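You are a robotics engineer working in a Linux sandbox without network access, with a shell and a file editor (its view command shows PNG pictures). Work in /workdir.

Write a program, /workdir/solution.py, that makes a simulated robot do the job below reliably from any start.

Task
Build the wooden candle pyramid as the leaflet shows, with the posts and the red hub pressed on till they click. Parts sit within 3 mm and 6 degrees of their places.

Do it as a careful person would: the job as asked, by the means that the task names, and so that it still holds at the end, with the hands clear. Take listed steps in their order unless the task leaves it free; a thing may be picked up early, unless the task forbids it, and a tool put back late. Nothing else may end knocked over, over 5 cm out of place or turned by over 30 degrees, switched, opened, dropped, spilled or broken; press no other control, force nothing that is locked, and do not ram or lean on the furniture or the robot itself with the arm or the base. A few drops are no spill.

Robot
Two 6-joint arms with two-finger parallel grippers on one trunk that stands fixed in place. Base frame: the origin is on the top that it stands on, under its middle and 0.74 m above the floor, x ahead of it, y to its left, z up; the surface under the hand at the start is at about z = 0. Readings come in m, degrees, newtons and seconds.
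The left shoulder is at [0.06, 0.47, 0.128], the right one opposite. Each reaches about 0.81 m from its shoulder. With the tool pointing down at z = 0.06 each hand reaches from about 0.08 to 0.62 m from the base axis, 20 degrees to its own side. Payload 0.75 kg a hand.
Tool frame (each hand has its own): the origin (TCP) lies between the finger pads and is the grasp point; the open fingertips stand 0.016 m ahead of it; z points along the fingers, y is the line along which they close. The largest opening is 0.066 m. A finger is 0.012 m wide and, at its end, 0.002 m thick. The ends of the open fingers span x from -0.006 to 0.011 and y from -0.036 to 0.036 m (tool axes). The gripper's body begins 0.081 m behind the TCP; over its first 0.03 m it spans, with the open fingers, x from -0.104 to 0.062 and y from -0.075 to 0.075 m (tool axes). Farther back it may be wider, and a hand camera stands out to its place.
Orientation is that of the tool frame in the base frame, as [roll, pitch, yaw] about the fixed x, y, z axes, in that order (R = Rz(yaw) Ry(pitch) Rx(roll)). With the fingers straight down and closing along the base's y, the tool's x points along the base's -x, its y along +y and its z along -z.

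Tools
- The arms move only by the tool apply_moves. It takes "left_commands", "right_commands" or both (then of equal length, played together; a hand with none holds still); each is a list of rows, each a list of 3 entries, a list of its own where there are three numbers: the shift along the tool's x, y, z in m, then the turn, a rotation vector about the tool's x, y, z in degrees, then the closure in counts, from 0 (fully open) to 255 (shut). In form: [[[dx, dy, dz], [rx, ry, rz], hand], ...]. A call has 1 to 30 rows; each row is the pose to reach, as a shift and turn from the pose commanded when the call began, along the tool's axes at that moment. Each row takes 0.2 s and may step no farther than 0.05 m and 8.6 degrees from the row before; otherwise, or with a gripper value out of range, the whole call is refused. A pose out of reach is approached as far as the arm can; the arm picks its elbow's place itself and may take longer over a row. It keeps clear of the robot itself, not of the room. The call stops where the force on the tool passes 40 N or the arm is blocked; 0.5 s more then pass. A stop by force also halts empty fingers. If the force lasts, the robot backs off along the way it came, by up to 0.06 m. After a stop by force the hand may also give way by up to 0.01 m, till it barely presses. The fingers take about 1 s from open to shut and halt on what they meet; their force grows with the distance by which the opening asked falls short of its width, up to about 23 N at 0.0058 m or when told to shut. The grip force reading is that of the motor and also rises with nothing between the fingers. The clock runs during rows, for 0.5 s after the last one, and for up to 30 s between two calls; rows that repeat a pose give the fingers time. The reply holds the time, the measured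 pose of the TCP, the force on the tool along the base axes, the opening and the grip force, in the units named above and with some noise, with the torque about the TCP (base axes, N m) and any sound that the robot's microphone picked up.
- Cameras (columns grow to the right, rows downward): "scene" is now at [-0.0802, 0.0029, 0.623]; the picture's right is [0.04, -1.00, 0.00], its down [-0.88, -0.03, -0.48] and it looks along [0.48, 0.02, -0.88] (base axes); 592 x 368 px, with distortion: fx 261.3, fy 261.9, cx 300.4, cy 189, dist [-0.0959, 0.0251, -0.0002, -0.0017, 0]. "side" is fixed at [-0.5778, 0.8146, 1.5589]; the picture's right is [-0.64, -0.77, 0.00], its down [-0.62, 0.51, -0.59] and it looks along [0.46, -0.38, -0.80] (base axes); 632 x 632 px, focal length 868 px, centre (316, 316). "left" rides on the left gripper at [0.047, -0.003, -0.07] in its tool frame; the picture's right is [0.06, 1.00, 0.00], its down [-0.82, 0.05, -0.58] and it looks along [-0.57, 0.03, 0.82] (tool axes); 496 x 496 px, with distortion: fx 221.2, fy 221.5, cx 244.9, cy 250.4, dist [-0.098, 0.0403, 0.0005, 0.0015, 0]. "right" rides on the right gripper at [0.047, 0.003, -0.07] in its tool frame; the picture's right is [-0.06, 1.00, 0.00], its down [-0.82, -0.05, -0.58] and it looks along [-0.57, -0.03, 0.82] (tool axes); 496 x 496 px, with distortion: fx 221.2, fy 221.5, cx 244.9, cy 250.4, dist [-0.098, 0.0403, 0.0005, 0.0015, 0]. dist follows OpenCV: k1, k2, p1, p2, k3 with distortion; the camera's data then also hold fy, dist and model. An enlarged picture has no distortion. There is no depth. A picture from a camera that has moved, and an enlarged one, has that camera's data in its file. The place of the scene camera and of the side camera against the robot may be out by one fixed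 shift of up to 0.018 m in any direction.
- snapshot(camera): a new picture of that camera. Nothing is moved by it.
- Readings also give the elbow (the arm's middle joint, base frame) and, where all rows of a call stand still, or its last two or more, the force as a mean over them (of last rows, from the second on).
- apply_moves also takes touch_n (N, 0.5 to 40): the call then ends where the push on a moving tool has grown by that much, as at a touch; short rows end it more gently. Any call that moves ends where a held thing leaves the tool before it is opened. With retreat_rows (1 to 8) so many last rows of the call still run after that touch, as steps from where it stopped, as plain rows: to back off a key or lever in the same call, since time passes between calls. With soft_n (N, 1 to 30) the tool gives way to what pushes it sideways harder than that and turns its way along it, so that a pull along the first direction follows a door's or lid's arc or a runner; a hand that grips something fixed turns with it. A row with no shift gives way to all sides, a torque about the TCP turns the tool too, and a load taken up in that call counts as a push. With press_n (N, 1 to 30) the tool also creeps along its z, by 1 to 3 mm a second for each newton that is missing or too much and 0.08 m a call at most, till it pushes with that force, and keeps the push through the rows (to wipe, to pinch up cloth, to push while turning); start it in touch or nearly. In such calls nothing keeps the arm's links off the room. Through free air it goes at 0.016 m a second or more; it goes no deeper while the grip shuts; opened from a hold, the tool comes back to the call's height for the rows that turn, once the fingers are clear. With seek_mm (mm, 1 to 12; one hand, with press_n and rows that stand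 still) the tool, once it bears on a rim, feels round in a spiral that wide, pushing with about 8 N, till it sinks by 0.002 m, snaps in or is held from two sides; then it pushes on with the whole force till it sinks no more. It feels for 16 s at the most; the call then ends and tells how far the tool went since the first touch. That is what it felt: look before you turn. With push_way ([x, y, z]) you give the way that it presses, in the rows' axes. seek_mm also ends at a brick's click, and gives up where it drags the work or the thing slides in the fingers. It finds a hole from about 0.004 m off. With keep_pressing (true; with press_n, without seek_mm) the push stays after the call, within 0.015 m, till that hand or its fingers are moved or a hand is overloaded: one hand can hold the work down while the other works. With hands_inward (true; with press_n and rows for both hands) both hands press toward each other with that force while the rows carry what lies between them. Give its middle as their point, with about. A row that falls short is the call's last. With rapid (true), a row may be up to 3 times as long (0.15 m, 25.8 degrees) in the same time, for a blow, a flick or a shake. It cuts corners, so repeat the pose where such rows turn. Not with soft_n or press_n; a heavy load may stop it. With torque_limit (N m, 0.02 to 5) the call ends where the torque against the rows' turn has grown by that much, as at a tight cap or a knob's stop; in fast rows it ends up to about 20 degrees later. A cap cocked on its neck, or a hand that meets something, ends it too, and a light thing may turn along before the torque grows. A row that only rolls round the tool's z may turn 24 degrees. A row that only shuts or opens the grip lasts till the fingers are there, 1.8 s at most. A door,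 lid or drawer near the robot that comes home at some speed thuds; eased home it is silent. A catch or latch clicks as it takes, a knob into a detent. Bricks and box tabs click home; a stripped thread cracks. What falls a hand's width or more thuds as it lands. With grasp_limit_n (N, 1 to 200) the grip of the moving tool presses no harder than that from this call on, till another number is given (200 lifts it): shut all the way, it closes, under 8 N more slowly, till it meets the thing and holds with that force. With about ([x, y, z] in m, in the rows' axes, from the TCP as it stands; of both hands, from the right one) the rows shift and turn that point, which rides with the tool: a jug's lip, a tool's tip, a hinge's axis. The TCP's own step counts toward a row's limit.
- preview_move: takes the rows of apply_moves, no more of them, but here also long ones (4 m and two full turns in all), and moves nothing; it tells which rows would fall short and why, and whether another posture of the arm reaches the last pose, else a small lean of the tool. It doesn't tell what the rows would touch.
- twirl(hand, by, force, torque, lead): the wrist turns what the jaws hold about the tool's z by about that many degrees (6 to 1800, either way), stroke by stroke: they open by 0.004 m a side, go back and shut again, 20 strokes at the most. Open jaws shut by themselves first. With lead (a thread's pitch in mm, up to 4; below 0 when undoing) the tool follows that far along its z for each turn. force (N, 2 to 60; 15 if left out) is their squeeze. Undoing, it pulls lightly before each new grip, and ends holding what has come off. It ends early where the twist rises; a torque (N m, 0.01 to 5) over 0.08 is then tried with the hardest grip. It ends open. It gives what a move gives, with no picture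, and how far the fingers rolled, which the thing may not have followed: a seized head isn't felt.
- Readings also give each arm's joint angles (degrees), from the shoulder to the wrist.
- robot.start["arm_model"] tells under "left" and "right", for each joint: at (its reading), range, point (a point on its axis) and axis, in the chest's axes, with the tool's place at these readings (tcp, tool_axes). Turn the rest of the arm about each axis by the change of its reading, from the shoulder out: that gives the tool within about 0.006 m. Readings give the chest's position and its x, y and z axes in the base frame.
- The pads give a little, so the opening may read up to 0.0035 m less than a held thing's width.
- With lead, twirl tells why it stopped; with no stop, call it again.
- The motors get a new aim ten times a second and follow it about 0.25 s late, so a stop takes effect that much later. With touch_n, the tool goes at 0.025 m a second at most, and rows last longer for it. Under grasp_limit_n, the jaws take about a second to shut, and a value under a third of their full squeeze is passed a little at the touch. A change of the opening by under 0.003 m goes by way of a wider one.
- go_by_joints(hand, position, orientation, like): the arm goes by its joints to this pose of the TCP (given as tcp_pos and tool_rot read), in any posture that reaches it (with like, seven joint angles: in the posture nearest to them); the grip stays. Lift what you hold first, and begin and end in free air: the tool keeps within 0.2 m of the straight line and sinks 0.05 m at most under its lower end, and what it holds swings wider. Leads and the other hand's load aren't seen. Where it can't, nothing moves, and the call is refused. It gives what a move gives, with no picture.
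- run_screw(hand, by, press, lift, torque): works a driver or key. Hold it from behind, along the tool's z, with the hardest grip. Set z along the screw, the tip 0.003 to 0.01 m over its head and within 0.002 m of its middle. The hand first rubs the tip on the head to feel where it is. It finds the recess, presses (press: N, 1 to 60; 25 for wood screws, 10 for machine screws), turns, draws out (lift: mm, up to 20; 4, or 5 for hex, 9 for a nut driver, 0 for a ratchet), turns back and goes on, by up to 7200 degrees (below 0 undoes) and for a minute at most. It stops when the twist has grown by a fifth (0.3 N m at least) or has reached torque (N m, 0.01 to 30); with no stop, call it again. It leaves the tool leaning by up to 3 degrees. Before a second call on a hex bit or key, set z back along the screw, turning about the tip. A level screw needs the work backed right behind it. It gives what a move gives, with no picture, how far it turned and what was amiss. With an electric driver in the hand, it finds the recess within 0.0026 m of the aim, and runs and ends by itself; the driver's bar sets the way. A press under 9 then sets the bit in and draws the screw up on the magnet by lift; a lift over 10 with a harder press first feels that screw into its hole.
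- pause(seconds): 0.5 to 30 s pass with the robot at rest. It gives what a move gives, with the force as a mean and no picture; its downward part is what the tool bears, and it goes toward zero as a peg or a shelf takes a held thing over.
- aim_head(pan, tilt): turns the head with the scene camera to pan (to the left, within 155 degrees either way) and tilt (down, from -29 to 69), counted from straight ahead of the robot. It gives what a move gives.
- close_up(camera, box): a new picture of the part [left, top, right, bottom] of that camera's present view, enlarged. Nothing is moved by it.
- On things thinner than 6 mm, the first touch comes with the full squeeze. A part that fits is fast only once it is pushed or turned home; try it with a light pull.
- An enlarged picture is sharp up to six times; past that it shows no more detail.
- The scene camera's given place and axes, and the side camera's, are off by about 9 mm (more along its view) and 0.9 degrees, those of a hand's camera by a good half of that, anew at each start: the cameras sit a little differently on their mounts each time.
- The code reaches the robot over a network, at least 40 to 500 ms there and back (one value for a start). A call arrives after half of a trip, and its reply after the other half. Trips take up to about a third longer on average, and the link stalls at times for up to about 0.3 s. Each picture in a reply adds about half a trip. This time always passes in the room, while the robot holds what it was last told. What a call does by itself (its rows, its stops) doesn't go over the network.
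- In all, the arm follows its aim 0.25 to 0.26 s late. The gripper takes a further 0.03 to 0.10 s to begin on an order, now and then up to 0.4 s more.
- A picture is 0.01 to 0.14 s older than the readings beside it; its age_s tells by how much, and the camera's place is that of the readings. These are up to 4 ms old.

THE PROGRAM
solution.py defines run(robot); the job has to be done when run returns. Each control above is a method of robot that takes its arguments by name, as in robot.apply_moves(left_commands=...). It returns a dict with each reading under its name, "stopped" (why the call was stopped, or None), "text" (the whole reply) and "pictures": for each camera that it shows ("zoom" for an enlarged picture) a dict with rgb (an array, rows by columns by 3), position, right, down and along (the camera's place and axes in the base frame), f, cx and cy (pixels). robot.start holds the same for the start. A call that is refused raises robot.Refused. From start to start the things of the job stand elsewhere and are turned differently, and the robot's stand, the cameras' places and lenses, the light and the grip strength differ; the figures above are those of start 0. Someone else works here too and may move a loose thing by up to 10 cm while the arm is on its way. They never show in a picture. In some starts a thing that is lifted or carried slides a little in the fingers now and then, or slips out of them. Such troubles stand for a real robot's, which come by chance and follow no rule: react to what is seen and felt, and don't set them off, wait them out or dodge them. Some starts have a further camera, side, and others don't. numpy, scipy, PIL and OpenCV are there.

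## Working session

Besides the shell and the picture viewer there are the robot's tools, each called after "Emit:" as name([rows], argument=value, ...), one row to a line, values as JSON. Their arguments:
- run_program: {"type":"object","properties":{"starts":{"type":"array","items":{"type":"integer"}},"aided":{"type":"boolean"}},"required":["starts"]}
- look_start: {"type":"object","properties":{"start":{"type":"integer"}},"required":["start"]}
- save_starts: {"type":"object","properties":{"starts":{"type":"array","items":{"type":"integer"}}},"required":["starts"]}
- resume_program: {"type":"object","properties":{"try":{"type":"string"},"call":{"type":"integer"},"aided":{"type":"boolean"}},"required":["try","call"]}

Start 0 reads:
time: 0.0
left_tcp_pos: [0.3625, 0.2067, 0.2128]
left_tool_rot: [179.3, -0.7, 179.8]
left_ft_force: [0.7, -0.1, -0.8]
left_torque: [0.01, -0.02, 0.02]
left_finger_gap: 0.0659
left_grip_force: 0.0
left_joint angles: [41.1, 8.8, 0.0, 81.7, 0.0, 90.5, 40.8]
left_elbow: [0.139, 0.4009, 0.4118]
right_tcp_pos: [0.3379, -0.1012, 0.2122]
right_tool_rot: [-179.2, -0.6, -179.9]
right_ft_force: [-0.3, 0.8, 0.6]
right_torque: [0.0, -0.01, -0.01]
right_finger_gap: 0.0662
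right_grip_force: 0.0
right_joint angles: [53.0, 21.7, 0.0, 63.1, 0.0, 96.2, 52.9]
right_elbow: [0.1585, -0.338, 0.385]
chest position: [-0.0001, -0.0001, 0.1279]
chest axes: [[1.0, 0.0004, 0.0], [-0.0004, 1.0, 0.0], [0.0, 0.0, 1.0]]
head pan, tilt: [2.1, 61.4]
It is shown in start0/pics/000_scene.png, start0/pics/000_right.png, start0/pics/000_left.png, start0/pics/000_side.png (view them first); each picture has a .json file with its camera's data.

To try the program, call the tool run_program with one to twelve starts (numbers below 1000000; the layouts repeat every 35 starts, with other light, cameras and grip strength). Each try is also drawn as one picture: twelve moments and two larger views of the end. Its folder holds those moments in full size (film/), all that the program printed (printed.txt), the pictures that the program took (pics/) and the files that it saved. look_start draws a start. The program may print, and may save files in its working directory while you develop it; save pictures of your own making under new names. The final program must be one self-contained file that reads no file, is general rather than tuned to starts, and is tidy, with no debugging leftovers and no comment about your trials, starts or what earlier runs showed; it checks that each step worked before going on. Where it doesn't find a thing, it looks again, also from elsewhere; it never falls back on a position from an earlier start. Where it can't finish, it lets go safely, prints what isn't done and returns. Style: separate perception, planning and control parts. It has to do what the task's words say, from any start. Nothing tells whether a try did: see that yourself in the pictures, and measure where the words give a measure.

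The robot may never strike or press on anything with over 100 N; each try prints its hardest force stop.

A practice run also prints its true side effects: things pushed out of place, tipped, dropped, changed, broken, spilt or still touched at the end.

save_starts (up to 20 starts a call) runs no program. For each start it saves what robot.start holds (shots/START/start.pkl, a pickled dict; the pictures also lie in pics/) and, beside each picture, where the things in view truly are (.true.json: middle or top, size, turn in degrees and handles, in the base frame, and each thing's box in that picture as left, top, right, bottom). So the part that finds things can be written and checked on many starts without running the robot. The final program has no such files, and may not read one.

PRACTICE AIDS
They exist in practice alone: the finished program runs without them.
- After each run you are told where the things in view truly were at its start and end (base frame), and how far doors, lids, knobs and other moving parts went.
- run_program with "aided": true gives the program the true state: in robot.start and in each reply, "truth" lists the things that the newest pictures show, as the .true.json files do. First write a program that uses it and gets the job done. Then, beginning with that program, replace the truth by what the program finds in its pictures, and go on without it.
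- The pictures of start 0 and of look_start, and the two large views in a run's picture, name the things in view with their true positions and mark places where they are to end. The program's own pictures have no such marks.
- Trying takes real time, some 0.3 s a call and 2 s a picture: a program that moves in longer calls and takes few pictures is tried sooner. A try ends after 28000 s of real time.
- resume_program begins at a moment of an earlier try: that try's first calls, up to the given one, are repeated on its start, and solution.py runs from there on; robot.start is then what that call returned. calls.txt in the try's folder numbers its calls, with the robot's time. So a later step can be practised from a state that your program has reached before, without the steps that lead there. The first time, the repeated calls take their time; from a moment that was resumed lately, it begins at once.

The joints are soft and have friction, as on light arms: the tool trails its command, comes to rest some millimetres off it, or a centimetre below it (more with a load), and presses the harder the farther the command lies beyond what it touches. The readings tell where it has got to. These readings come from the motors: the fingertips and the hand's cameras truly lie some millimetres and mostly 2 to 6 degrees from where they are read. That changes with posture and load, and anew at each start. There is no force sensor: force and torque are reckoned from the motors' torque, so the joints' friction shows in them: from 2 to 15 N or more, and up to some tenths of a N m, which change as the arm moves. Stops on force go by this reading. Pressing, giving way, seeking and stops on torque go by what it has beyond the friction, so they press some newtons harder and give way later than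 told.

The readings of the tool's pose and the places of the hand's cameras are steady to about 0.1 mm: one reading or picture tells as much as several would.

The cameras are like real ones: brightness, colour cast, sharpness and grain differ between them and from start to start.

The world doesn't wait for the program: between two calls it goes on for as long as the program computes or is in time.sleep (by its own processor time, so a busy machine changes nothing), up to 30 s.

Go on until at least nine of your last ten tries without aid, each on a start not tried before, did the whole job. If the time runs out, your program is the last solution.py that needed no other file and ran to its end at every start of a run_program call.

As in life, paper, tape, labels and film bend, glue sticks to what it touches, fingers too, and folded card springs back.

```bash
cd /workdir; ls -laR . | head -50; cat start0/pics/*.json; nproc; python3 -c "import cv2, numpy, scipy; print(cv2.__version__, numpy.__version__, scipy.__version__)"; free -g
```

```text
.:
total 16
drwxr-xr-x  4 agent agent 4096 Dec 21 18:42 .
drwxr-xr-x 22 root  root  4096 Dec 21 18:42 ..
drwxr-xr-x  2 agent agent 4096 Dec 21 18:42 pics
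drwxr-xr-x  3 agent agent 4096 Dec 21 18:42 start0

./pics:
total 8
drwxr-xr-x 2 agent agent 4096 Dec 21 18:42 .
drwxr-xr-x 4 agent agent 4096 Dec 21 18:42 ..

./start0:
total 12
drwxr-xr-x 3 agent agent 4096 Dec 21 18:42 .
drwxr-xr-x 4 agent agent 4096 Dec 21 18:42 ..
drwxr-xr-x 2 agent agent 4096 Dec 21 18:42 pics

./start0/pics:
total 1384
drwxr-xr-x 2 agent agent   4096 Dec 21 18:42 .
drwxr-xr-x 3 agent agent   4096 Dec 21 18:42 ..
-rw-r--r-- 1 agent agent    272 Jan  1  1970 000_left.json
-rw-r--r-- 1 agent agent 310099 Jan  1  1970 000_left.png
-rw-r--r-- 1 agent agent    278 Jan  1  1970 000_right.json
-rw-r--r-- 1 agent agent 287713 Jan  1  1970 000_right.png
-rw-r--r-- 1 agent agent    277 Jan  1  1970 000_scene.json
-rw-r--r-- 1 agent agent 297428 Jan  1  1970 000_scene.png
-rw-r--r-- 1 agent agent    200 Jan  1  1970 000_side.json
-rw-r--r-- 1 agent agent 490277 Jan  1  1970 000_side.png
{"position": [0.3159, 0.2025, 0.284], "right": [-0.0572, 0.9983, 0.0132], "down": [0.8241, 0.0398, 0.565], "along": [0.5634, 0.0433, -0.825], "f": 221.2, "cx": 244.9, "cy": 250.4, "fy": 221.5, "dist": [-0.098, 0.0403, 0.0005, 0.0015, 0], "model": "radial", "age_s": 0.028}{"position": [0.2915, -0.0981, 0.2829], "right": [0.0576, 0.9982, -0.0134], "down": [0.8229, -0.0399, 0.5667], "along": [0.5652, -0.0436, -0.8238], "f": 221.2, "cx": 244.9, "cy": 250.4, "fy": 221.5, "dist": [-0.098, 0.0403, 0.0005, 0.0015, 0], "model": "radial", "age_s": 0.046}{"position": [-0.0802, 0.0029, 0.623], "right": [0.0374, -0.9993, 0.0], "down": [-0.877, -0.0328, -0.4794], "along": [0.4791, 0.0179, -0.8776], "f": 261.3, "cx": 300.4, "cy": 189.0, "fy": 261.9, "dist": [-0.0959, 0.0251, -0.0002, -0.0017, 0], "model": "radial", "age_s": 0.032}{"position": [-0.5778, 0.8146, 1.5589], "right": [-0.6398, -0.7685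, 0.0], "down": [-0.6178, 0.5144, -0.5947], "along": [0.4571, -0.3805, -0.8039], "f": 868.2, "cx": 316.0, "cy": 316.0, "age_s": 0.032}2
4.12.0 2.3.5 1.16.1
               total        used        free      shared  buff/cache   available
Mem:               3           0           3           0           0           3
Swap:              0           0           0
```

View /workdir/start0/pics/000_scene.png

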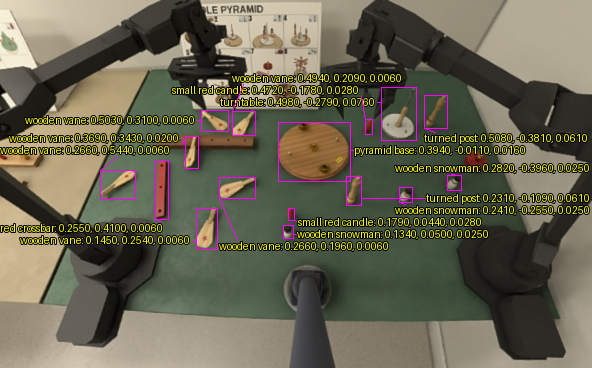

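View /workdir/start0/pics/000_right.png

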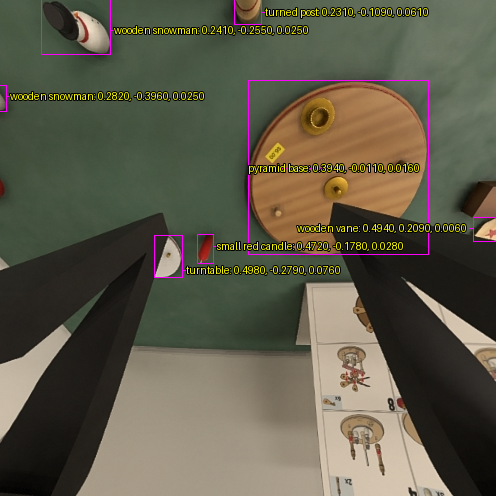

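View /workdir/start0/pics/000_left.png

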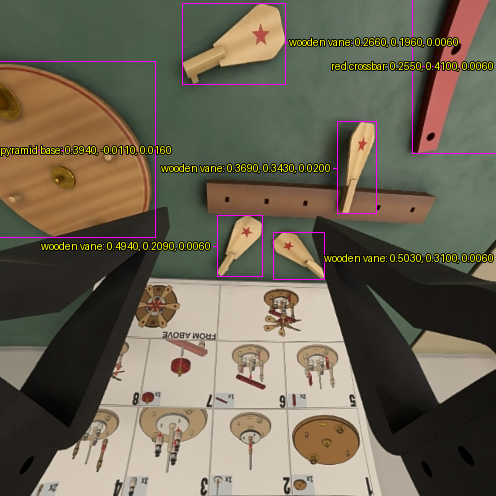

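View /workdir/start0/pics/000_side.png

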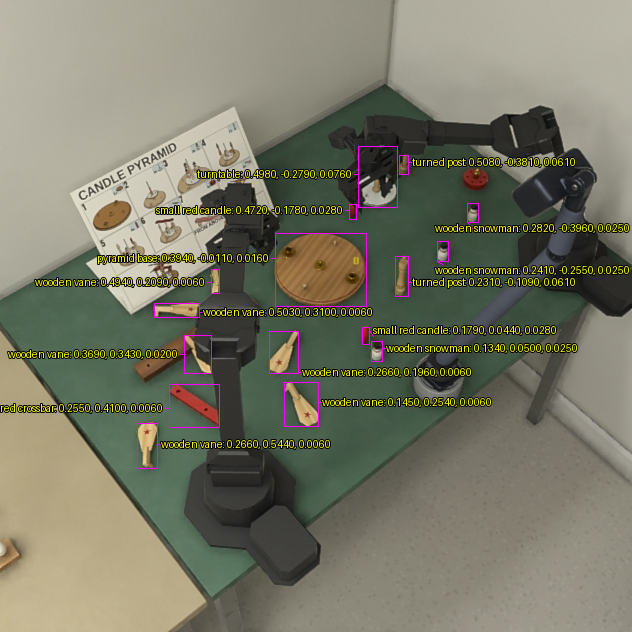

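```bash
cd /workdir; cat > solution.py <<'EOF'
import numpy as np, cv2, pickle
def save(name, p):
    cv2.imwrite(name + '.png', p['rgb'][:, :, ::-1])
def run(robot):
    s = robot.start
    print({k: v for k, v in s.items() if k not in ('pictures',)})
    print([m for m in dir(robot)])
    r = robot.apply_moves(left_commands=[[[0, 0.04*i, 0], [0,0,0], 0] for i in range(1,6)], right_commands=[[[0, -0.04*i, 0], [0,0,0], 0] for i in range(1,6)])
    print({k: v for k, v in r.items() if k not in ('pictures',)})
    print(r['pictures'].keys())
    r = robot.aim_head(pan=10, tilt=35)
    print(r['text'])
    r = robot.snapshot(camera='scene')
    print(r['text'])
    print({k: v for k, v in r['pictures']['scene'].items() if k != 'rgb'})
    r = robot.close_up(camera='scene', box=[220, 80, 380, 240])
    print(r['text'])
    print({k: v for k, v in r['pictures']['zoom'].items() if k != 'rgb'}, r['pictures']['zoom']['rgb'].shape)
    r = robot.close_up(camera='side', box=[50, 100, 280, 330])
EOF
```

```text
(no output)
```

Emit:
run_program(starts=[0], aided=true)

```text
start 0: the program ran to its end; ended at 5 s after 5 calls; force stops 0; side effects: none; picture: runs/001_start0/film.png
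truly, at the start (base frame, m): pyramid base middle [0.394, -0.011, 0.016], turned -68.0 degrees; turntable middle [0.498, -0.279, 0.076], turned -177.0 degrees; wooden snowman middle [0.282, -0.396, 0.025], turned 106.0 degrees; wooden snowman middle [0.134, 0.05, 0.025], turned 170.0 degrees; wooden snowman middle [0.241, -0.255, 0.025], turned -145.0 degrees; small red candle middle [0.472, -0.178, 0.028], turned -52.0 degrees; small red candle middle [0.179, 0.044, 0.028], turned -81.0 degrees; red crossbar middle [0.255, 0.41, 0.006], turned -165.0 degrees; wooden vane middle [0.266, 0.544, 0.006], turned -34.0 degrees; wooden vane middle [0.145, 0.254, 0.006], turned 170.0 degrees; wooden vane middle [0.369, 0.343, 0.02], turned -180.0 degrees; wooden vane middle [0.266, 0.196, 0.006], turned 114.0 degrees; wooden vane middle [0.503, 0.31, 0.006], turned -126.0 degrees; wooden vane middle [0.494, 0.209, 0.006], turned 152.0 degrees; turned post middle [0.231, -0.109, 0.061], turned -92.0 degrees; turned post middle [0.508, -0.381, 0.061], turned -85.0 degrees
truly, at the end (base frame, m): pyramid base middle [0.394, -0.011, 0.016], turned -68.0 degrees; turntable middle [0.498, -0.279, 0.076], turned -177.0 degrees; wooden snowman middle [0.282, -0.396, 0.025], turned 106.0 degrees; wooden snowman middle [0.134, 0.05, 0.025], turned 170.0 degrees; wooden snowman middle [0.241, -0.255, 0.025], turned -145.0 degrees; small red candle middle [0.472, -0.178, 0.028], turned -52.0 degrees; small red candle middle [0.179, 0.044, 0.028], turned -81.0 degrees; red crossbar middle [0.255, 0.41, 0.006], turned -165.0 degrees; wooden vane middle [0.266, 0.544, 0.006], turned -34.0 degrees; wooden vane middle [0.145, 0.254, 0.006], turned 170.0 degrees; wooden vane middle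 [0.369, 0.343, 0.02], turned -180.0 degrees; wooden vane middle [0.266, 0.196, 0.006], turned 114.0 degrees; wooden vane middle [0.503, 0.31, 0.006], turned -126.0 degrees; wooden vane middle [0.494, 0.209, 0.006], turned 152.0 degrees; turned post middle [0.231, -0.109, 0.061], turned -92.0 degrees; turned post middle [0.508, -0.381, 0.061], turned -85.0 degrees
tre': [0.266, 0.544, 0.006], 'size': [0.102, 0.037, 0.029], 'yaw': -34.0, 'tilt': 34, 'foot_top_z': [-0.023, 0.036]}, {'name': 'wooden vane', 'centre': [0.145, 0.254, 0.006], 'size': [0.102, 0.037, 0.029], 'yaw': 170.0, 'tilt': 34, 'foot_top_z': [-0.023, 0.036]}, {'name': 'wooden vane', 'centre': [0.369, 0.343, 0.02], 'size': [0.102, 0.037, 0.029], 'yaw': -180.0, 'tilt': 4, 'foot_top_z': [0.002, 0.038]}, {'name': 'wooden vane', 'centre': [0.266, 0.196, 0.006], 'size': [0.102, 0.037, 0.029], 'yaw': 114.0, 'tilt': 32, 'foot_top_z': [-0.023, 0.036]}, {'name': 'wooden vane', 'centre': [0.503, 0.31, 0.006], 'size': [0.102, 0.037, 0.029], 'yaw': -126.0, 'tilt': 34, 'foot_top_z': [-0.023, 0.036]}, {'name': 'wooden vane', 'centre': [0.494, 0.209, 0.006], 'size': [0.102, 0.037, 0.029], 'yaw': 152.0, 'tilt': 34, 'foot_top_z': [-0.023, 0.036]}, {'name': 'turned post', 'centre': [0.231, -0.109, 0.061], 'size': [0.022, 0.022, 0.121], 'yaw': -92.0, 'tilt': 0, 'foot_top_z': [0.0, 0.121]}, {'name': 'turned post', 'centre': [0.508, -0.381, 0.061], 'size': [0.022, 0.022, 0.121], 'yaw': -85.0, 'tilt': 0, 'foot_top_z': [0.0, 0.121]}]}
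dict_keys([])
time: 3.5
left_tcp_pos: [0.3638, 0.4059, 0.2129]
left_tool_rot: [179.7, -1.3, 179.9]
left_ft_force: [7.6, -1.6, 2.5]
left_torque: [0.07, 0.12, -0.02]
left_finger_gap: 0.0659
left_grip_force: 0.0
left_joint angles: [11.9, -8.3, 0.0, 102.2, 0.0, 87.3, 11.8]
left_elbow: [0.0743, 0.4666, 0.434]
right_tcp_pos: [0.338, -0.3008, 0.2152]
right_tool_rot: [-179.6, -0.9, 180.0]
right_ft_force: [5.6, 3.7, 1.9]
right_torque: [0.02, 0.01, -0.02]
right_finger_gap: 0.0662
right_grip_force: 0.1
right_joint angles: [31.2, -5.7, 0.0, 99.1, 0.1, 87.7, 31.2]
right_elbow: [0.0846, -0.4524, 0.4313]
chest position: [-0.0001, -0.0001, 0.1279]
chest axes: [[1.0, 0.0, 0.0], [0.0, 1.0, 0.0], [0.0, 0.0, 1.0]]
head pan, tilt: [10.1, 35.0]
taken
{'position': array([-0.0485,  0.0199,  0.6682]), 'right': array([ 0.1753, -0.9845,  0.    ]), 'down': array([-0.5647, -0.1005, -0.8192]), 'along': array([ 0.8065,  0.1436, -0.5735]), 'f': 261.3, 'cx': 300.4, 'cy': 189.0, 'fy': 261.9, 'dist': array([-0.0959,  0.0251, -0.0002, -0.0017,  0.    ]), 'model': 'radial', 'age_s': 0.027}
2.29 times; it has an f, cx and cy of its own
{'position': array([-0.0485,  0.0199,  0.6682]), 'right': array([ 0.1753, -0.9845,  0.    ]), 'down': array([-0.5647, -0.1005, -0.8192]), 'along': array([ 0.8065,  0.1436, -0.5735]), 'f': 597.3, 'cx': 296.4, 'cy': 255.1, 'age_s': 0.042} (373, 592, 3)
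```

Emit:
save_starts(starts=[0,1,2,3,4,5,6,7,8,9,10,11,12,13,14,15,16,17,18,19])

```text
shots/0: start.pkl, pics/000_scene.true.json, pics/000_right.true.json, pics/000_left.true.json, pics/000_side.true.json
shots/1: start.pkl, pics/000_scene.true.json, pics/000_right.true.json, pics/000_left.true.json, pics/000_side.true.json
shots/2: start.pkl, pics/000_scene.true.json, pics/000_right.true.json, pics/000_left.true.json, pics/000_side.true.json
shots/3: start.pkl, pics/000_scene.true.json, pics/000_right.true.json, pics/000_left.true.json, pics/000_side.true.json
shots/4: start.pkl, pics/000_scene.true.json, pics/000_right.true.json, pics/000_left.true.json, pics/000_side.true.json
shots/5: start.pkl, pics/000_scene.true.json, pics/000_right.true.json, pics/000_left.true.json, pics/000_side.true.json
shots/6: start.pkl, pics/000_scene.true.json, pics/000_right.true.json, pics/000_left.true.json, pics/000_side.true.json
shots/7: start.pkl, pics/000_scene.true.json, pics/000_right.true.json, pics/000_left.true.json, pics/000_side.true.json
shots/8: start.pkl, pics/000_scene.true.json, pics/000_right.true.json, pics/000_left.true.json, pics/000_side.true.json
shots/9: start.pkl, pics/000_scene.true.json, pics/000_right.true.json, pics/000_left.true.json, pics/000_side.true.json
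shots/10: start.pkl, pics/000_scene.true.json, pics/000_right.true.json, pics/000_left.true.json, pics/000_side.true.json
shots/11: start.pkl, pics/000_scene.true.json, pics/000_right.true.json, pics/000_left.true.json, pics/000_side.true.json
shots/12: start.pkl, pics/000_scene.true.json, pics/000_right.true.json, pics/000_left.true.json, pics/000_side.true.json
shots/13: start.pkl, pics/000_scene.true.json, pics/000_right.true.json, pics/000_left.true.json, pics/000_side.true.json
shots/14: start.pkl, pics/000_scene.true.json, pics/000_right.true.json, pics/000_left.true.json, pics/000_side.true.json
shots/15: start.pkl, pics/000_scene.true.json, pics/000_right.true.json, pics/000_left.true.json, pics/000_side.true.json
shots/16: start.pkl, pics/000_scene.true.json, pics/000_right.true.json, pics/000_left.true.json, pics/000_side.true.json
shots/17: start.pkl, pics/000_scene.true.json, pics/000_right.true.json, pics/000_left.true.json, pics/000_side.true.json
shots/18: start.pkl, pics/000_scene.true.json, pics/000_right.true.json, pics/000_left.true.json, pics/000_side.true.json
shots/19: start.pkl, pics/000_scene.true.json, pics/000_right.true.json, pics/000_left.true.json, pics/000_side.true.json
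```

```bash
cd /workdir; ls -R runs/001_start0; cat runs/001_start0/printed.txt | head -c 9000; cat runs/001_start0/calls.txt; cat shots/0/pics/000_side.true.json
```

```text
runs/001_start0:
calls.txt
film
film.png
pics
printed.txt
solution.py

runs/001_start0/film:
00_0s.png
01_0s.png
02_0s.png
03_4s.png
04_4s.png
05_4s.png
06_4s.png
07_4s.png
08_4s.png
09_5s.png
10_5s.png
11_5s.png

runs/001_start0/pics:
000_left.json
000_left.png
000_right.json
000_right.png
000_scene.json
000_scene.png
000_side.json
000_side.png
003_scene.json
003_scene.png
004_zoom.json
004_zoom.png
005_zoom.json
005_zoom.png
{'stopped': None, 'text': 'time: 0.0\nleft_tcp_pos: [0.3625, 0.2067, 0.2128]\nleft_tool_rot: [179.3, -0.7, 179.8]\nleft_ft_force: [0.7, -0.1, -0.8]\nleft_torque: [0.01, -0.02, 0.02]\nleft_finger_gap: 0.0659\nleft_grip_force: 0.0\nleft_joint angles: [41.1, 8.8, 0.0, 81.7, 0.0, 90.5, 40.8]\nleft_elbow: [0.139, 0.4009, 0.4118]\nright_tcp_pos: [0.3379, -0.1012, 0.2122]\nright_tool_rot: [-179.2, -0.6, -179.9]\nright_ft_force: [-0.3, 0.8, 0.6]\nright_torque: [0.0, -0.01, -0.01]\nright_finger_gap: 0.0662\nright_grip_force: 0.0\nright_joint angles: [53.0, 21.7, 0.0, 63.1, 0.0, 96.2, 52.9]\nright_elbow: [0.1585, -0.338, 0.385]\nchest position: [-0.0001, -0.0001, 0.1279]\nchest axes: [[1.0, 0.0004, 0.0], [-0.0004, 1.0, 0.0], [0.0, 0.0, 1.0]]\nhead pan, tilt: [2.1, 61.4]', 'time': 0.0, 'left_tcp_pos': [0.3625, 0.2067, 0.2128], 'left_tool_rot': [179.3, -0.7, 179.8], 'left_ft_force': [0.7, -0.1, -0.8], 'left_torque': [0.01, -0.02, 0.02], 'left_finger_gap': 0.0659, 'left_grip_force': 0.0, 'left_joint angles': [41.1, 8.8, 0.0, 81.7, 0.0, 90.5, 40.8], 'left_elbow': [0.139, 0.4009, 0.4118], 'right_tcp_pos': [0.3379, -0.1012, 0.2122], 'right_tool_rot': [-179.2, -0.6, -179.9], 'right_ft_force':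 [-0.3, 0.8, 0.6], 'right_torque': [0.0, -0.01, -0.01], 'right_finger_gap': 0.0662, 'right_grip_force': 0.0, 'right_joint angles': [53.0, 21.7, 0.0, 63.1, 0.0, 96.2, 52.9], 'right_elbow': [0.1585, -0.338, 0.385], 'chest position': [-0.0001, -0.0001, 0.1279], 'chest axes': [[1.0, 0.0004, 0.0], [-0.0004, 1.0, 0.0], [0.0, 0.0, 1.0]], 'head pan, tilt': [2.1, 61.4], 'truth': [{'name': 'pyramid base', 'centre': [0.394, -0.011, 0.016], 'size': [0.21, 0.21, 0.031], 'yaw': -68.0, 'tilt': 0, 'foot_top_z': [0.0, 0.031]}, {'name': 'turntable', 'centre': [0.498, -0.279, 0.076], 'size': [0.1, 0.1, 0.152], 'yaw': -177.0, 'tilt': 0, 'foot_top_z': [0.0, 0.152]}, {'name': 'wooden snowman', 'centre': [0.282, -0.396, 0.025], 'size': [0.023, 0.023, 0.05], 'yaw': 106.0, 'tilt': 0, 'foot_top_z': [0.0, 0.05]}, {'name': 'wooden snowman', 'centre': [0.134, 0.05, 0.025], 'size': [0.023, 0.023, 0.05], 'yaw': 170.0, 'tilt': 0, 'foot_top_z': [0.0, 0.05]}, {'name': 'wooden snowman', 'centre': [0.241, -0.255, 0.025], 'size': [0.023, 0.023, 0.05], 'yaw': -145.0, 'tilt': 0, 'foot_top_z': [0.0, 0.05]}, {'name': 'small red candle', 'centre': [0.472, -0.178, 0.028], 'size': [0.014, 0.014, 0.055], 'yaw': -52.0, 'tilt': 0, 'foot_top_z': [0.0, 0.055]}, {'name': 'small red candle', 'centre': [0.179, 0.044, 0.028], 'size': [0.014, 0.014, 0.055], 'yaw': -81.0, 'tilt': 0, 'foot_top_z': [0.0, 0.055]}, {'name': 'red crossbar', 'centre': [0.255, 0.41, 0.006], 'size': [0.18, 0.022, 0.012], 'yaw': -165.0, 'tilt': 0, 'foot_top_z': [0.0, 0.012]}, {'name': 'wooden vane', 'centre': [0.266, 0.544, 0.006], 'size': [0.102, 0.037, 0.029], 'yaw': -34.0, 'tilt': 34, 'foot_top_z': [-0.023, 0.036]}, {'name': 'wooden vane', 'centre': [0.145, 0.254, 0.006], 'size': [0.102, 0.037, 0.029], 'yaw': 170.0, 'tilt': 34, 'foot_top_z': [-0.023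, 0.036]}, {'name': 'wooden vane', 'centre': [0.369, 0.343, 0.02], 'size': [0.102, 0.037, 0.029], 'yaw': -180.0, 'tilt': 4, 'foot_top_z': [0.002, 0.038]}, {'name': 'wooden vane', 'centre': [0.266, 0.196, 0.006], 'size': [0.102, 0.037, 0.029], 'yaw': 114.0, 'tilt': 32, 'foot_top_z': [-0.023, 0.036]}, {'name': 'wooden vane', 'centre': [0.503, 0.31, 0.006], 'size': [0.102, 0.037, 0.029], 'yaw': -126.0, 'tilt': 34, 'foot_top_z': [-0.023, 0.036]}, {'name': 'wooden vane', 'centre': [0.494, 0.209, 0.006], 'size': [0.102, 0.037, 0.029], 'yaw': 152.0, 'tilt': 34, 'foot_top_z': [-0.023, 0.036]}, {'name': 'turned post', 'centre': [0.231, -0.109, 0.061], 'size': [0.022, 0.022, 0.121], 'yaw': -92.0, 'tilt': 0, 'foot_top_z': [0.0, 0.121]}, {'name': 'turned post', 'centre': [0.508, -0.381, 0.061], 'size': [0.022, 0.022, 0.121], 'yaw': -85.0, 'tilt': 0, 'foot_top_z': [0.0, 0.121]}], 'arm_model': {'left': {'at': [41.07, 8.79, 0.0, 81.75, -0.04, 90.47, 40.84], 'range': [[-175.0, 175.0], [-104.0, 70.0], [0.0, 0.0], [2.0, 178.0], [-175.0, 175.0], [-105.0, 126.0], [-175.0, 175.0]], 'point': [[0.06, 0.47, -0.048], [0.06, 0.47, 0.0], [0.06, 0.47, 0.0], [0.1389, 0.4012, 0.2874], [0.2897, 0.2698, 0.2855], [0.3651, 0.2041, 0.2846], [0.3638, 0.2054, 0.1798]], 'axis': [[0.0, 0.0, -1.0], [0.6569, 0.7539, 0.0], [0.0, 0.0, 0.0], [0.6569, 0.7539, 0.0], [-0.7539, 0.6569, 0.0094], [0.6569, 0.7539, 0.0006], [0.0129, -0.012, 0.9998]], 'slides': [False, False, False, False, False, False, False], 'tcp': [0.3626, 0.2065, 0.0849], 'tool_axes': [[-0.9999, 0.0031, 0.0121], [0.0033, 0.9999, 0.012], [-0.0121, 0.012, -0.9999]]}, 'right': {'at': [53.0, 21.72, 0.0, 63.06, 0.03, 96.19, 52.86], 'range': [[-175.0, 175.0], [-104.0, 70.0], [0.0, 0.0], [2.0, 178.0], [-175.0, 175.0], [-105.0, 126.0], [-175.0, 175.0]], 'point':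 [[0.06, -0.47, -0.048], [0.06, -0.47, 0.0], [0.06, -0.47, 0.0], [0.1601, -0.3371, 0.2567], [0.28, -0.1781, 0.2749], [0.3399, -0.0985, 0.2839], [0.3388, -0.0999, 0.1792]], 'axis': [[0.0, 0.0, 1.0], [-0.7986, 0.6018, 0.0], [0.0, 0.0, 0.0], [-0.7986, 0.6018, 0.0], [0.5993, 0.7953, 0.0908], [-0.7987, 0.6018, 0.0005], [-0.0107, -0.0133, -0.9999]], 'slides': [False, False, False, False, False, False, False], 'tcp': [0.3379, -0.1012, 0.0842], 'tool_axes': [[-1.0, -0.0016, 0.0099], [-0.0018, 0.9999, -0.0133], [-0.0099, -0.0133, -0.9999]]}}}
['Refused', '__class__', '__delattr__', '__dict__', '__dir__', '__doc__', '__eq__', '__firstlineno__', '__format__', '__ge__', '__getattr__', '__getattribute__', '__getstate__', '__gt__', '__hash__', '__init__', '__init_subclass__', '__le__', '__lt__', '__module__', '__ne__', '__new__', '__reduce__', '__reduce_ex__', '__repr__', '__setattr__', '__sizeof__', '__static_attributes__', '__str__', '__subclasshook__', '__weakref__', '_answer', '_n', 'start']
{'stopped': None, 'text': "time: 1.8\nleft_tcp_pos: [0.3642, 0.4059, 0.2134]\nleft_tool_rot: [179.7, -1.2, 180.0]\nleft_ft_force: [7.1, -1.5, 2.2]\nleft_torque: [0.11, 0.15, -0.01]\nleft_finger_gap: 0.0659\nleft_grip_force: 0.0\nleft_joint angles: [11.9, -8.2, 0.0, 102.1, 0.0, 87.4, 11.9]\nleft_elbow: [0.0743, 0.4666, 0.434]\nright_tcp_pos: [0.3385, -0.3007, 0.2158]\nright_tool_rot: [-179.6, -0.8, 179.9]\nright_ft_force: [4.6, 2.5, 1.7]\nright_torque: [0.05, 0.0, -0.04]\nright_finger_gap: 0.0662\nright_grip_force: 0.0\nright_joint angles: [31.2, -5.6, 0.0, 98.9, 0.1, 87.7, 31.3]\nright_elbow: [0.0846, -0.4524, 0.4313]\nleft joints allow a turn about the tool's z of: [180.0, -160.0]\nright joints allow a turn about the tool's z of: [140.0, -200.0]\nchest position: [-0.0001, -0.0001, 0.1279]\nchest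 axes: [[1.0, 0.0, 0.0], [0.0, 1.0, 0.0], [0.0, 0.0, 1.0]]\nhead pan, tilt: [2.1, 61.4]", 'time': 1.8, 'left_tcp_pos': [0.3642, 0.4059, 0.2134], 'left_tool_rot': [179.7, -1.2, 180.0], 'left_ft_force': [7.1, -1.5, 2.2], 'left_torque': [0.11, 0.15, -0.01], 'left_finger_gap': 0.0659, 'left_grip_force': 0.0, 'left_joint angles': [11.9, -8.2, 0.0, 102.1, 0.0, 87.4, 11.9], 'left_elbow': [0.0743, 0.4666, 0.434], 'right_tcp_pos': [0.3385, -0.3007, 0.2158], 'right_tool_rot': [-179.6, -0.8, 179.9], 'right_ft_force': [4.6, 2.5, 1.7], 'right_torque': [0.05, 0.0, -0.04], 'right_finger_gap': 0.0662, 'right_grip_force': 0.0, 'right_joint angles': [31.2, -5.6, 0.0, 98.9, 0.1, 87.7, 31.3], 'right_elbow': [0.0846, -0.4524, 0.4313], "left joints allow a turn about the tool's z of": [180.0, -160.0], "right joints allow a turn about the tool's z of": [140.0, -200.0], 'chest position': [-0.0001, -0.0001, 0.1279], 'chest axes': [[1.0, 0.0, 0.0], [0.0, 1.0, 0.0], [0.0, 0.0, 1.0]], 'head pan, tilt': [2.1, 61.4], 'truth': [{'name': 'pyramid base', 'centre': [0.394, -0.011, 0.016], 'size': [0.21, 0.21, 0.031], 'yaw': -68.0, 'tilt': 0, 'foot_top_z': [0.0, 0.031]}, {'name': 'turntable', 'centre': [0.498, -0.279, 0.076], 'size': [0.1, 0.1, 0.152], 'yaw': -177.0, 'tilt': 0, 'foot_top_z': [0.0, 0.152]}, {'name': 'wooden snowman', 'centre': [0.282, -0.396, 0.025], 'size': [0.023, 0.023, 0.05], 'yaw': 106.0, 'tilt': 0, 'foot_top_z': [0.0, 0.05]}, {'name': 'wooden snowman', 'centre': [0.134, 0.05, 0.025], 'size': [0.023, 0.023, 0.05], 'yaw': 170.0, 'tilt': 0, 'foot_top_z': [0.0, 0.05]}, {'name': 'wooden snowman', 'centre': [0.241, -0.255, 0.025], 'size': [0.023, 0.023, 0.05], 'yaw': -145.0, 'tilt': 0, 'foot_top_z': [0.0, 0.05]}, {'name': 'small red candle', 'centre': [0.472, -0.178, 0.028], 'size': [0.014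, 0.014, 0.055], 'yaw': -52.0, 'tilt': 0, 'foot_top_z': [0.0, 0.055]}, {'name': 'small red candle', 'centre': [0.179, 0.044, 0.028], 'size': [0.014, 0.014, 0.055], 'yaw': -81.0, 'tilt': 0, 'foot_top_z': [0.0, 0.055]}, {'name': 'red crossbar', 'centre': [0.255, 0.41, 0.006], 'size': [0.18, 0.022, 0.012], 'yaw': -165.0, 'tilt': 0, 'foot_top_z': [0.0, 0.012]}, {'name': 'wooden vane', 'centre': [0.266, 0.544, 0.006], 'size': [0.102, 0.037, 0.029], 'yaw': -34.0, 'tilt': 34, 'foot_top_z': [-0.023, 0.036]}, {'name': 'wooden vane', 'centre': [0.145, 0.254, 0.006], 'size': [0.102, 0.037, 0.029], 1 1.8 s apply_moves
2 3.5 s aim_head
3 3.8 s snapshot
4 4.3 s close_up
5 4.7 s close_up
{"time_s": 0.0, "things": [{"name": "pyramid base", "centre": [0.394, -0.011, 0.016], "size": [0.21, 0.21, 0.031], "yaw": -68.0, "tilt": 0, "foot_top_z": [0.0, 0.031], "box": [275, 233, 366, 306]}, {"name": "turntable", "centre": [0.498, -0.279, 0.076], "size": [0.1, 0.1, 0.152], "yaw": -177.0, "tilt": 0, "foot_top_z": [0.0, 0.152], "box": [358, 146, 397, 207]}, {"name": "wooden snowman", "centre": [0.282, -0.396, 0.025], "size": [0.023, 0.023, 0.05], "yaw": 106.0, "tilt": 0, "foot_top_z": [0.0, 0.05], "box": [467, 203, 478, 222]}, {"name": "wooden snowman", "centre": [0.134, 0.05, 0.025], "size": [0.023, 0.023, 0.05], "yaw": 170.0, "tilt": 0, "foot_top_z": [0.0, 0.05], "box": [371, 341, 382, 361]}, {"name": "wooden snowman", "centre": [0.241, -0.255, 0.025], "size": [0.023, 0.023, 0.05], "yaw": -145.0, "tilt": 0, "foot_top_z": [0.0, 0.05], "box": [437, 241, 448, 261]}, {"name": "small red candle", "centre": [0.472, -0.178, 0.028], "size": [0.014, 0.014, 0.055], "yaw": -52.0, "tilt": 0, "foot_top_z": [0.0, 0.055], "box": [349, 204, 356, 219]}, {"name": "small red candle", "centre": [0.179, 0.044, 0.028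], "size": [0.014, 0.014, 0.055], "yaw": -81.0, "tilt": 0, "foot_top_z": [0.0, 0.055], "box": [362, 327, 369, 344]}, {"name": "red crossbar", "centre": [0.255, 0.41, 0.006], "size": [0.18, 0.022, 0.012], "yaw": -165.0, "tilt": 0, "foot_top_z": [0.0, 0.012], "box": [169, 384, 219, 427]}, {"name": "wooden vane", "centre": [0.266, 0.544, 0.006], "size": [0.102, 0.037, 0.029], "yaw": -34.0, "tilt": 34, "foot_top_z": [-0.023, 0.036], "box": [137, 423, 157, 468]}, {"name": "wooden vane", "centre": [0.145, 0.254, 0.006], "size": [0.102, 0.037, 0.029], "yaw": 170.0, "tilt": 34, "foot_top_z": [-0.023, 0.036], "box": [284, 382, 318, 426]}, {"name": "wooden vane", "centre": [0.369, 0.343, 0.02], "size": [0.102, 0.037, 0.029], "yaw": -180.0, "tilt": 4, "foot_top_z": [0.002, 0.038], "box": [184, 335, 211, 373]}, {"name": "wooden vane", "centre": [0.266, 0.196, 0.006], "size": [0.102, 0.037, 0.029], "yaw": 114.0, "tilt": 32, "foot_top_z": [-0.023, 0.036], "box": [269, 331, 298, 373]}, {"name": "wooden vane", "centre": [0.503, 0.31, 0.006], "size": [0.102, 0.037, 0.029], "yaw": -126.0, "tilt": 34, "foot_top_z": [-0.023, 0.036], "box": [154, 303, 199, 317]}, {"name": "wooden vane", "centre": [0.494, 0.209, 0.006], "size": [0.102, 0.037, 0.029], "yaw": 152.0, "tilt": 34, "foot_top_z": [-0.023, 0.036], "box": [211, 269, 219, 293]}, {"name": "turned post", "centre": [0.231, -0.109, 0.061], "size": [0.022, 0.022, 0.121], "yaw": -92.0, "tilt": 0, "foot_top_z": [0.0, 0.121], "box": [395, 256, 408, 296]}, {"name": "turned post", "centre": [0.508, -0.381, 0.061], "size": [0.022, 0.022, 0.121], "yaw": -85.0, "tilt": 0, "foot_top_z": [0.0, 0.121], "box": [399, 155, 408, 174]}]}
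```

View /workdir/runs/001_start0/film.png

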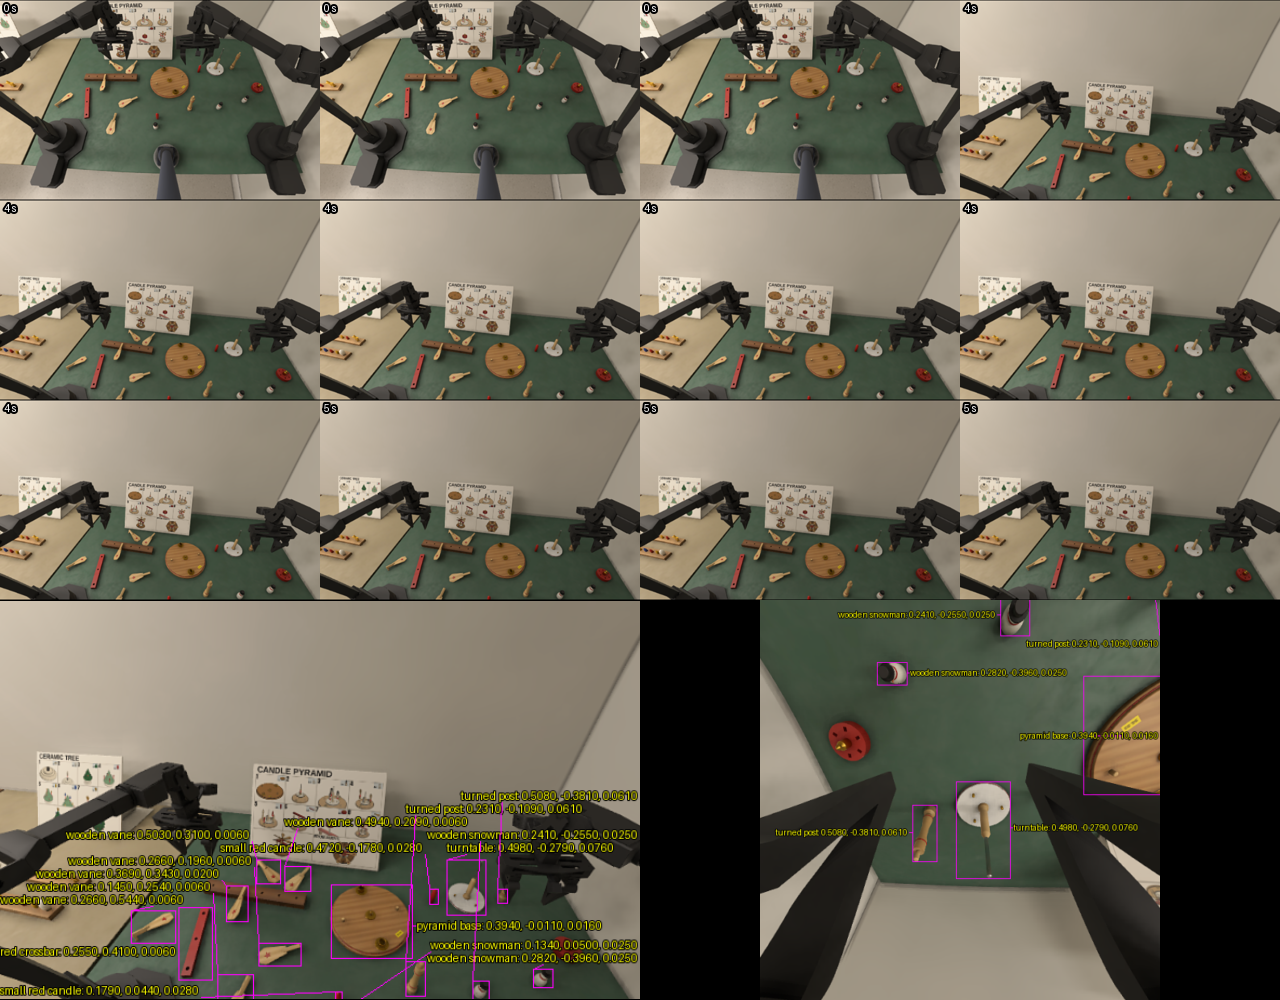

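View /workdir/runs/001_start0/pics/004_zoom.png

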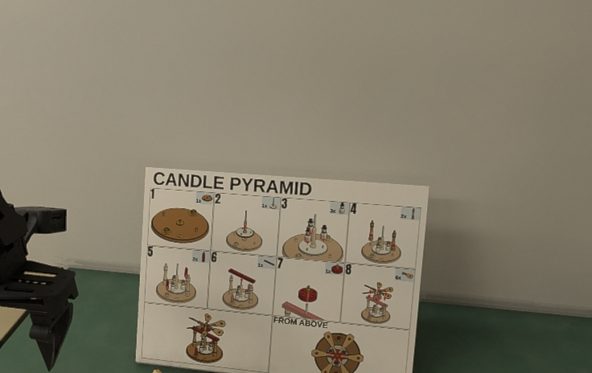

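View /workdir/runs/001_start0/pics/005_zoom.png

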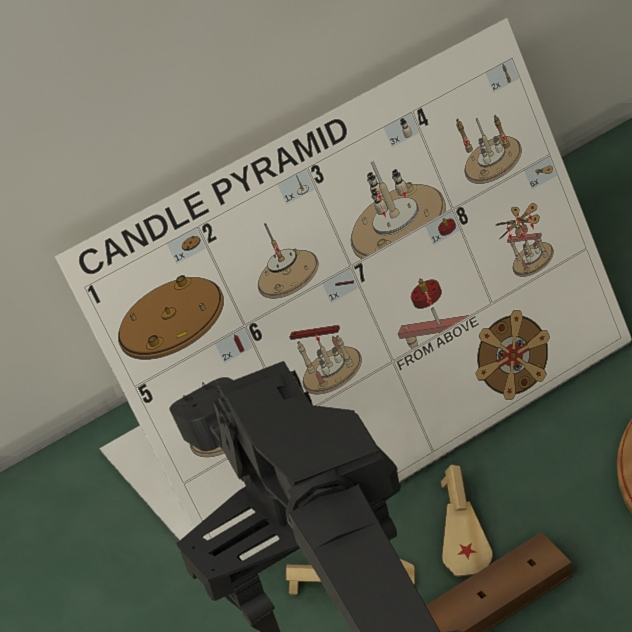

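```bash
cd /workdir; python3 -c "
import pickle, cv2, numpy as np
ims=[]
for i in range(20):
    s=pickle.load(open(f'shots/{i}/start.pkl','rb'))
    im=s['pictures']['scene']['rgb'][:,:,::-1].copy()
    cv2.putText(im,str(i),(5,20),0,0.7,(0,255,255),2)
    ims.append(im)
    print(i, list(s['pictures']), s['left_tcp_pos'], s['right_tcp_pos'], s['head pan, tilt'], s['chest position'], s['pictures']['scene']['f'], s['pictures']['left']['f'])
for k in range(3):
    a=ims[k*6+1:k*6+7]
    cv2.imwrite(f'pics/m{k}.png', np.vstack([np.hstack(a[j*2:j*2+2]) for j in range(3)]))
"
```

```text
0 ['scene', 'right', 'left', 'side'] [0.3625, 0.2067, 0.2128] [0.3379, -0.1012, 0.2122] [2.1, 61.4] [-0.0001, -0.0001, 0.1279] 261.3 221.2
1 ['scene', 'right', 'left', 'side'] [0.3478, 0.0563, 0.2117] [0.3667, -0.3031, 0.2139] [-10.2, 61.2] [0.0001, -0.0001, 0.128] 248.1 221.2
2 ['scene', 'right', 'left', 'side'] [0.3324, 0.1156, 0.2129] [0.3115, -0.1646, 0.248] [-9.2, 55.9] [0.0001, 0.0, 0.1281] 279.5 221.2
3 ['scene', 'right', 'left', 'side'] [0.2854, 0.0407, 0.2657] [0.2856, -0.2083, 0.3173] [-5.7, 63.8] [0.0002, 0.0, 0.1278] 266.4 221.2
4 ['scene', 'right', 'left', 'side'] [0.3516, 0.026, 0.2116] [0.2873, -0.2064, 0.3096] [4.5, 60.2] [0.0001, -0.0001, 0.1281] 315.4 221.2
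5 ['scene', 'right', 'left', 'side'] [0.3428, 0.0803, 0.2109] [0.36, -0.2098, 0.2124] [4.6, 56.3] [-0.0, -0.0001, 0.1279] 280.1 221.2
6 ['scene', 'right', 'left', 'side'] [0.3193, 0.1511, 0.2635] [0.3224, -0.1419, 0.2128] [13.8, 53.7] [-0.0, -0.0, 0.1281] 275.4 221.2
7 ['scene', 'right', 'left', 'side'] [0.3351, 0.1081, 0.2128] [0.3143, -0.1612, 0.2608] [-3.0, 52.3] [0.0001, 0.0001, 0.1281] 264.8 221.2
8 ['scene', 'right', 'left', 'side'] [0.3331, 0.1148, 0.2116] [0.3131, -0.1624, 0.2427] [-0.8, 61.0] [-0.0001, 0.0001, 0.128] 251.0 221.2
9 ['scene', 'right', 'left', 'side'] [0.298, 0.1897, 0.255] [0.324, -0.1389, 0.2121] [-1.1, 53.1] [-0.0002, -0.0001, 0.128] 337.1 221.2
10 ['scene', 'right', 'left', 'side'] [0.3504, 0.0373, 0.2116] [0.3906, -0.2591, 0.237] [2.6, 68.8] [0.0001, 0.0, 0.128] 306.0 221.2
11 ['scene', 'right', 'left', 'side'] [0.3295, 0.126, 0.2609] [0.3798, -0.1722, 0.2121] [7.3, 62.9] [0.0001, -0.0, 0.128] 330.1 221.2
12 ['scene', 'right', 'left', 'side'] [0.3352, 0.1072, 0.2121] [0.3233, -0.1415, 0.26] [-2.0, 55.3] [0.0, -0.0, 0.1278] 271.2 221.2
13 ['scene', 'right', 'left', 'side'] [0.2883, -0.0025, 0.2115] [0.3242, -0.3978, 0.2597] [-2.9, 57.8] [-0.0002, -0.0001, 0.1279] 331.1 221.2
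14 ['scene', 'right', 'left', 'side'] [0.3237, 0.1394, 0.2131] [0.326, -0.1341, 0.2126] [11.8, 53.8] [0.0001, -0.0, 0.128] 323.3 221.2
15 ['scene', 'right', 'left', 'side'] [0.3367, 0.102, 0.2124] [0.2927, -0.1981, 0.285] [5.4, 58.8] [-0.0, 0.0, 0.1281] 274.1 221.2
16 ['scene', 'right', 'left', 'side'] [0.3466, 0.0642, 0.2105] [0.3051, -0.1762, 0.248] [0.1, 52.4] [0.0001, -0.0002, 0.1278] 335.7 221.2
17 ['scene', 'right', 'left', 'side'] [0.2882, 0.003, 0.2108] [0.3368, -0.4947, 0.2508] [0.5, 58.3] [-0.0002, 0.0, 0.128] 338.6 221.2
18 ['scene', 'right', 'left', 'side'] [0.3492, 0.0447, 0.2117] [0.3308, -0.2555, 0.2815] [3.6, 58.8] [-0.0001, -0.0001, 0.128] 301.3 221.2
19 ['scene', 'right', 'left', 'side'] [0.3464, 0.063, 0.2115] [0.3402, -0.2415, 0.214] [2.6, 56.6] [0.0001, 0.0, 0.1281] 337.3 221.2
```

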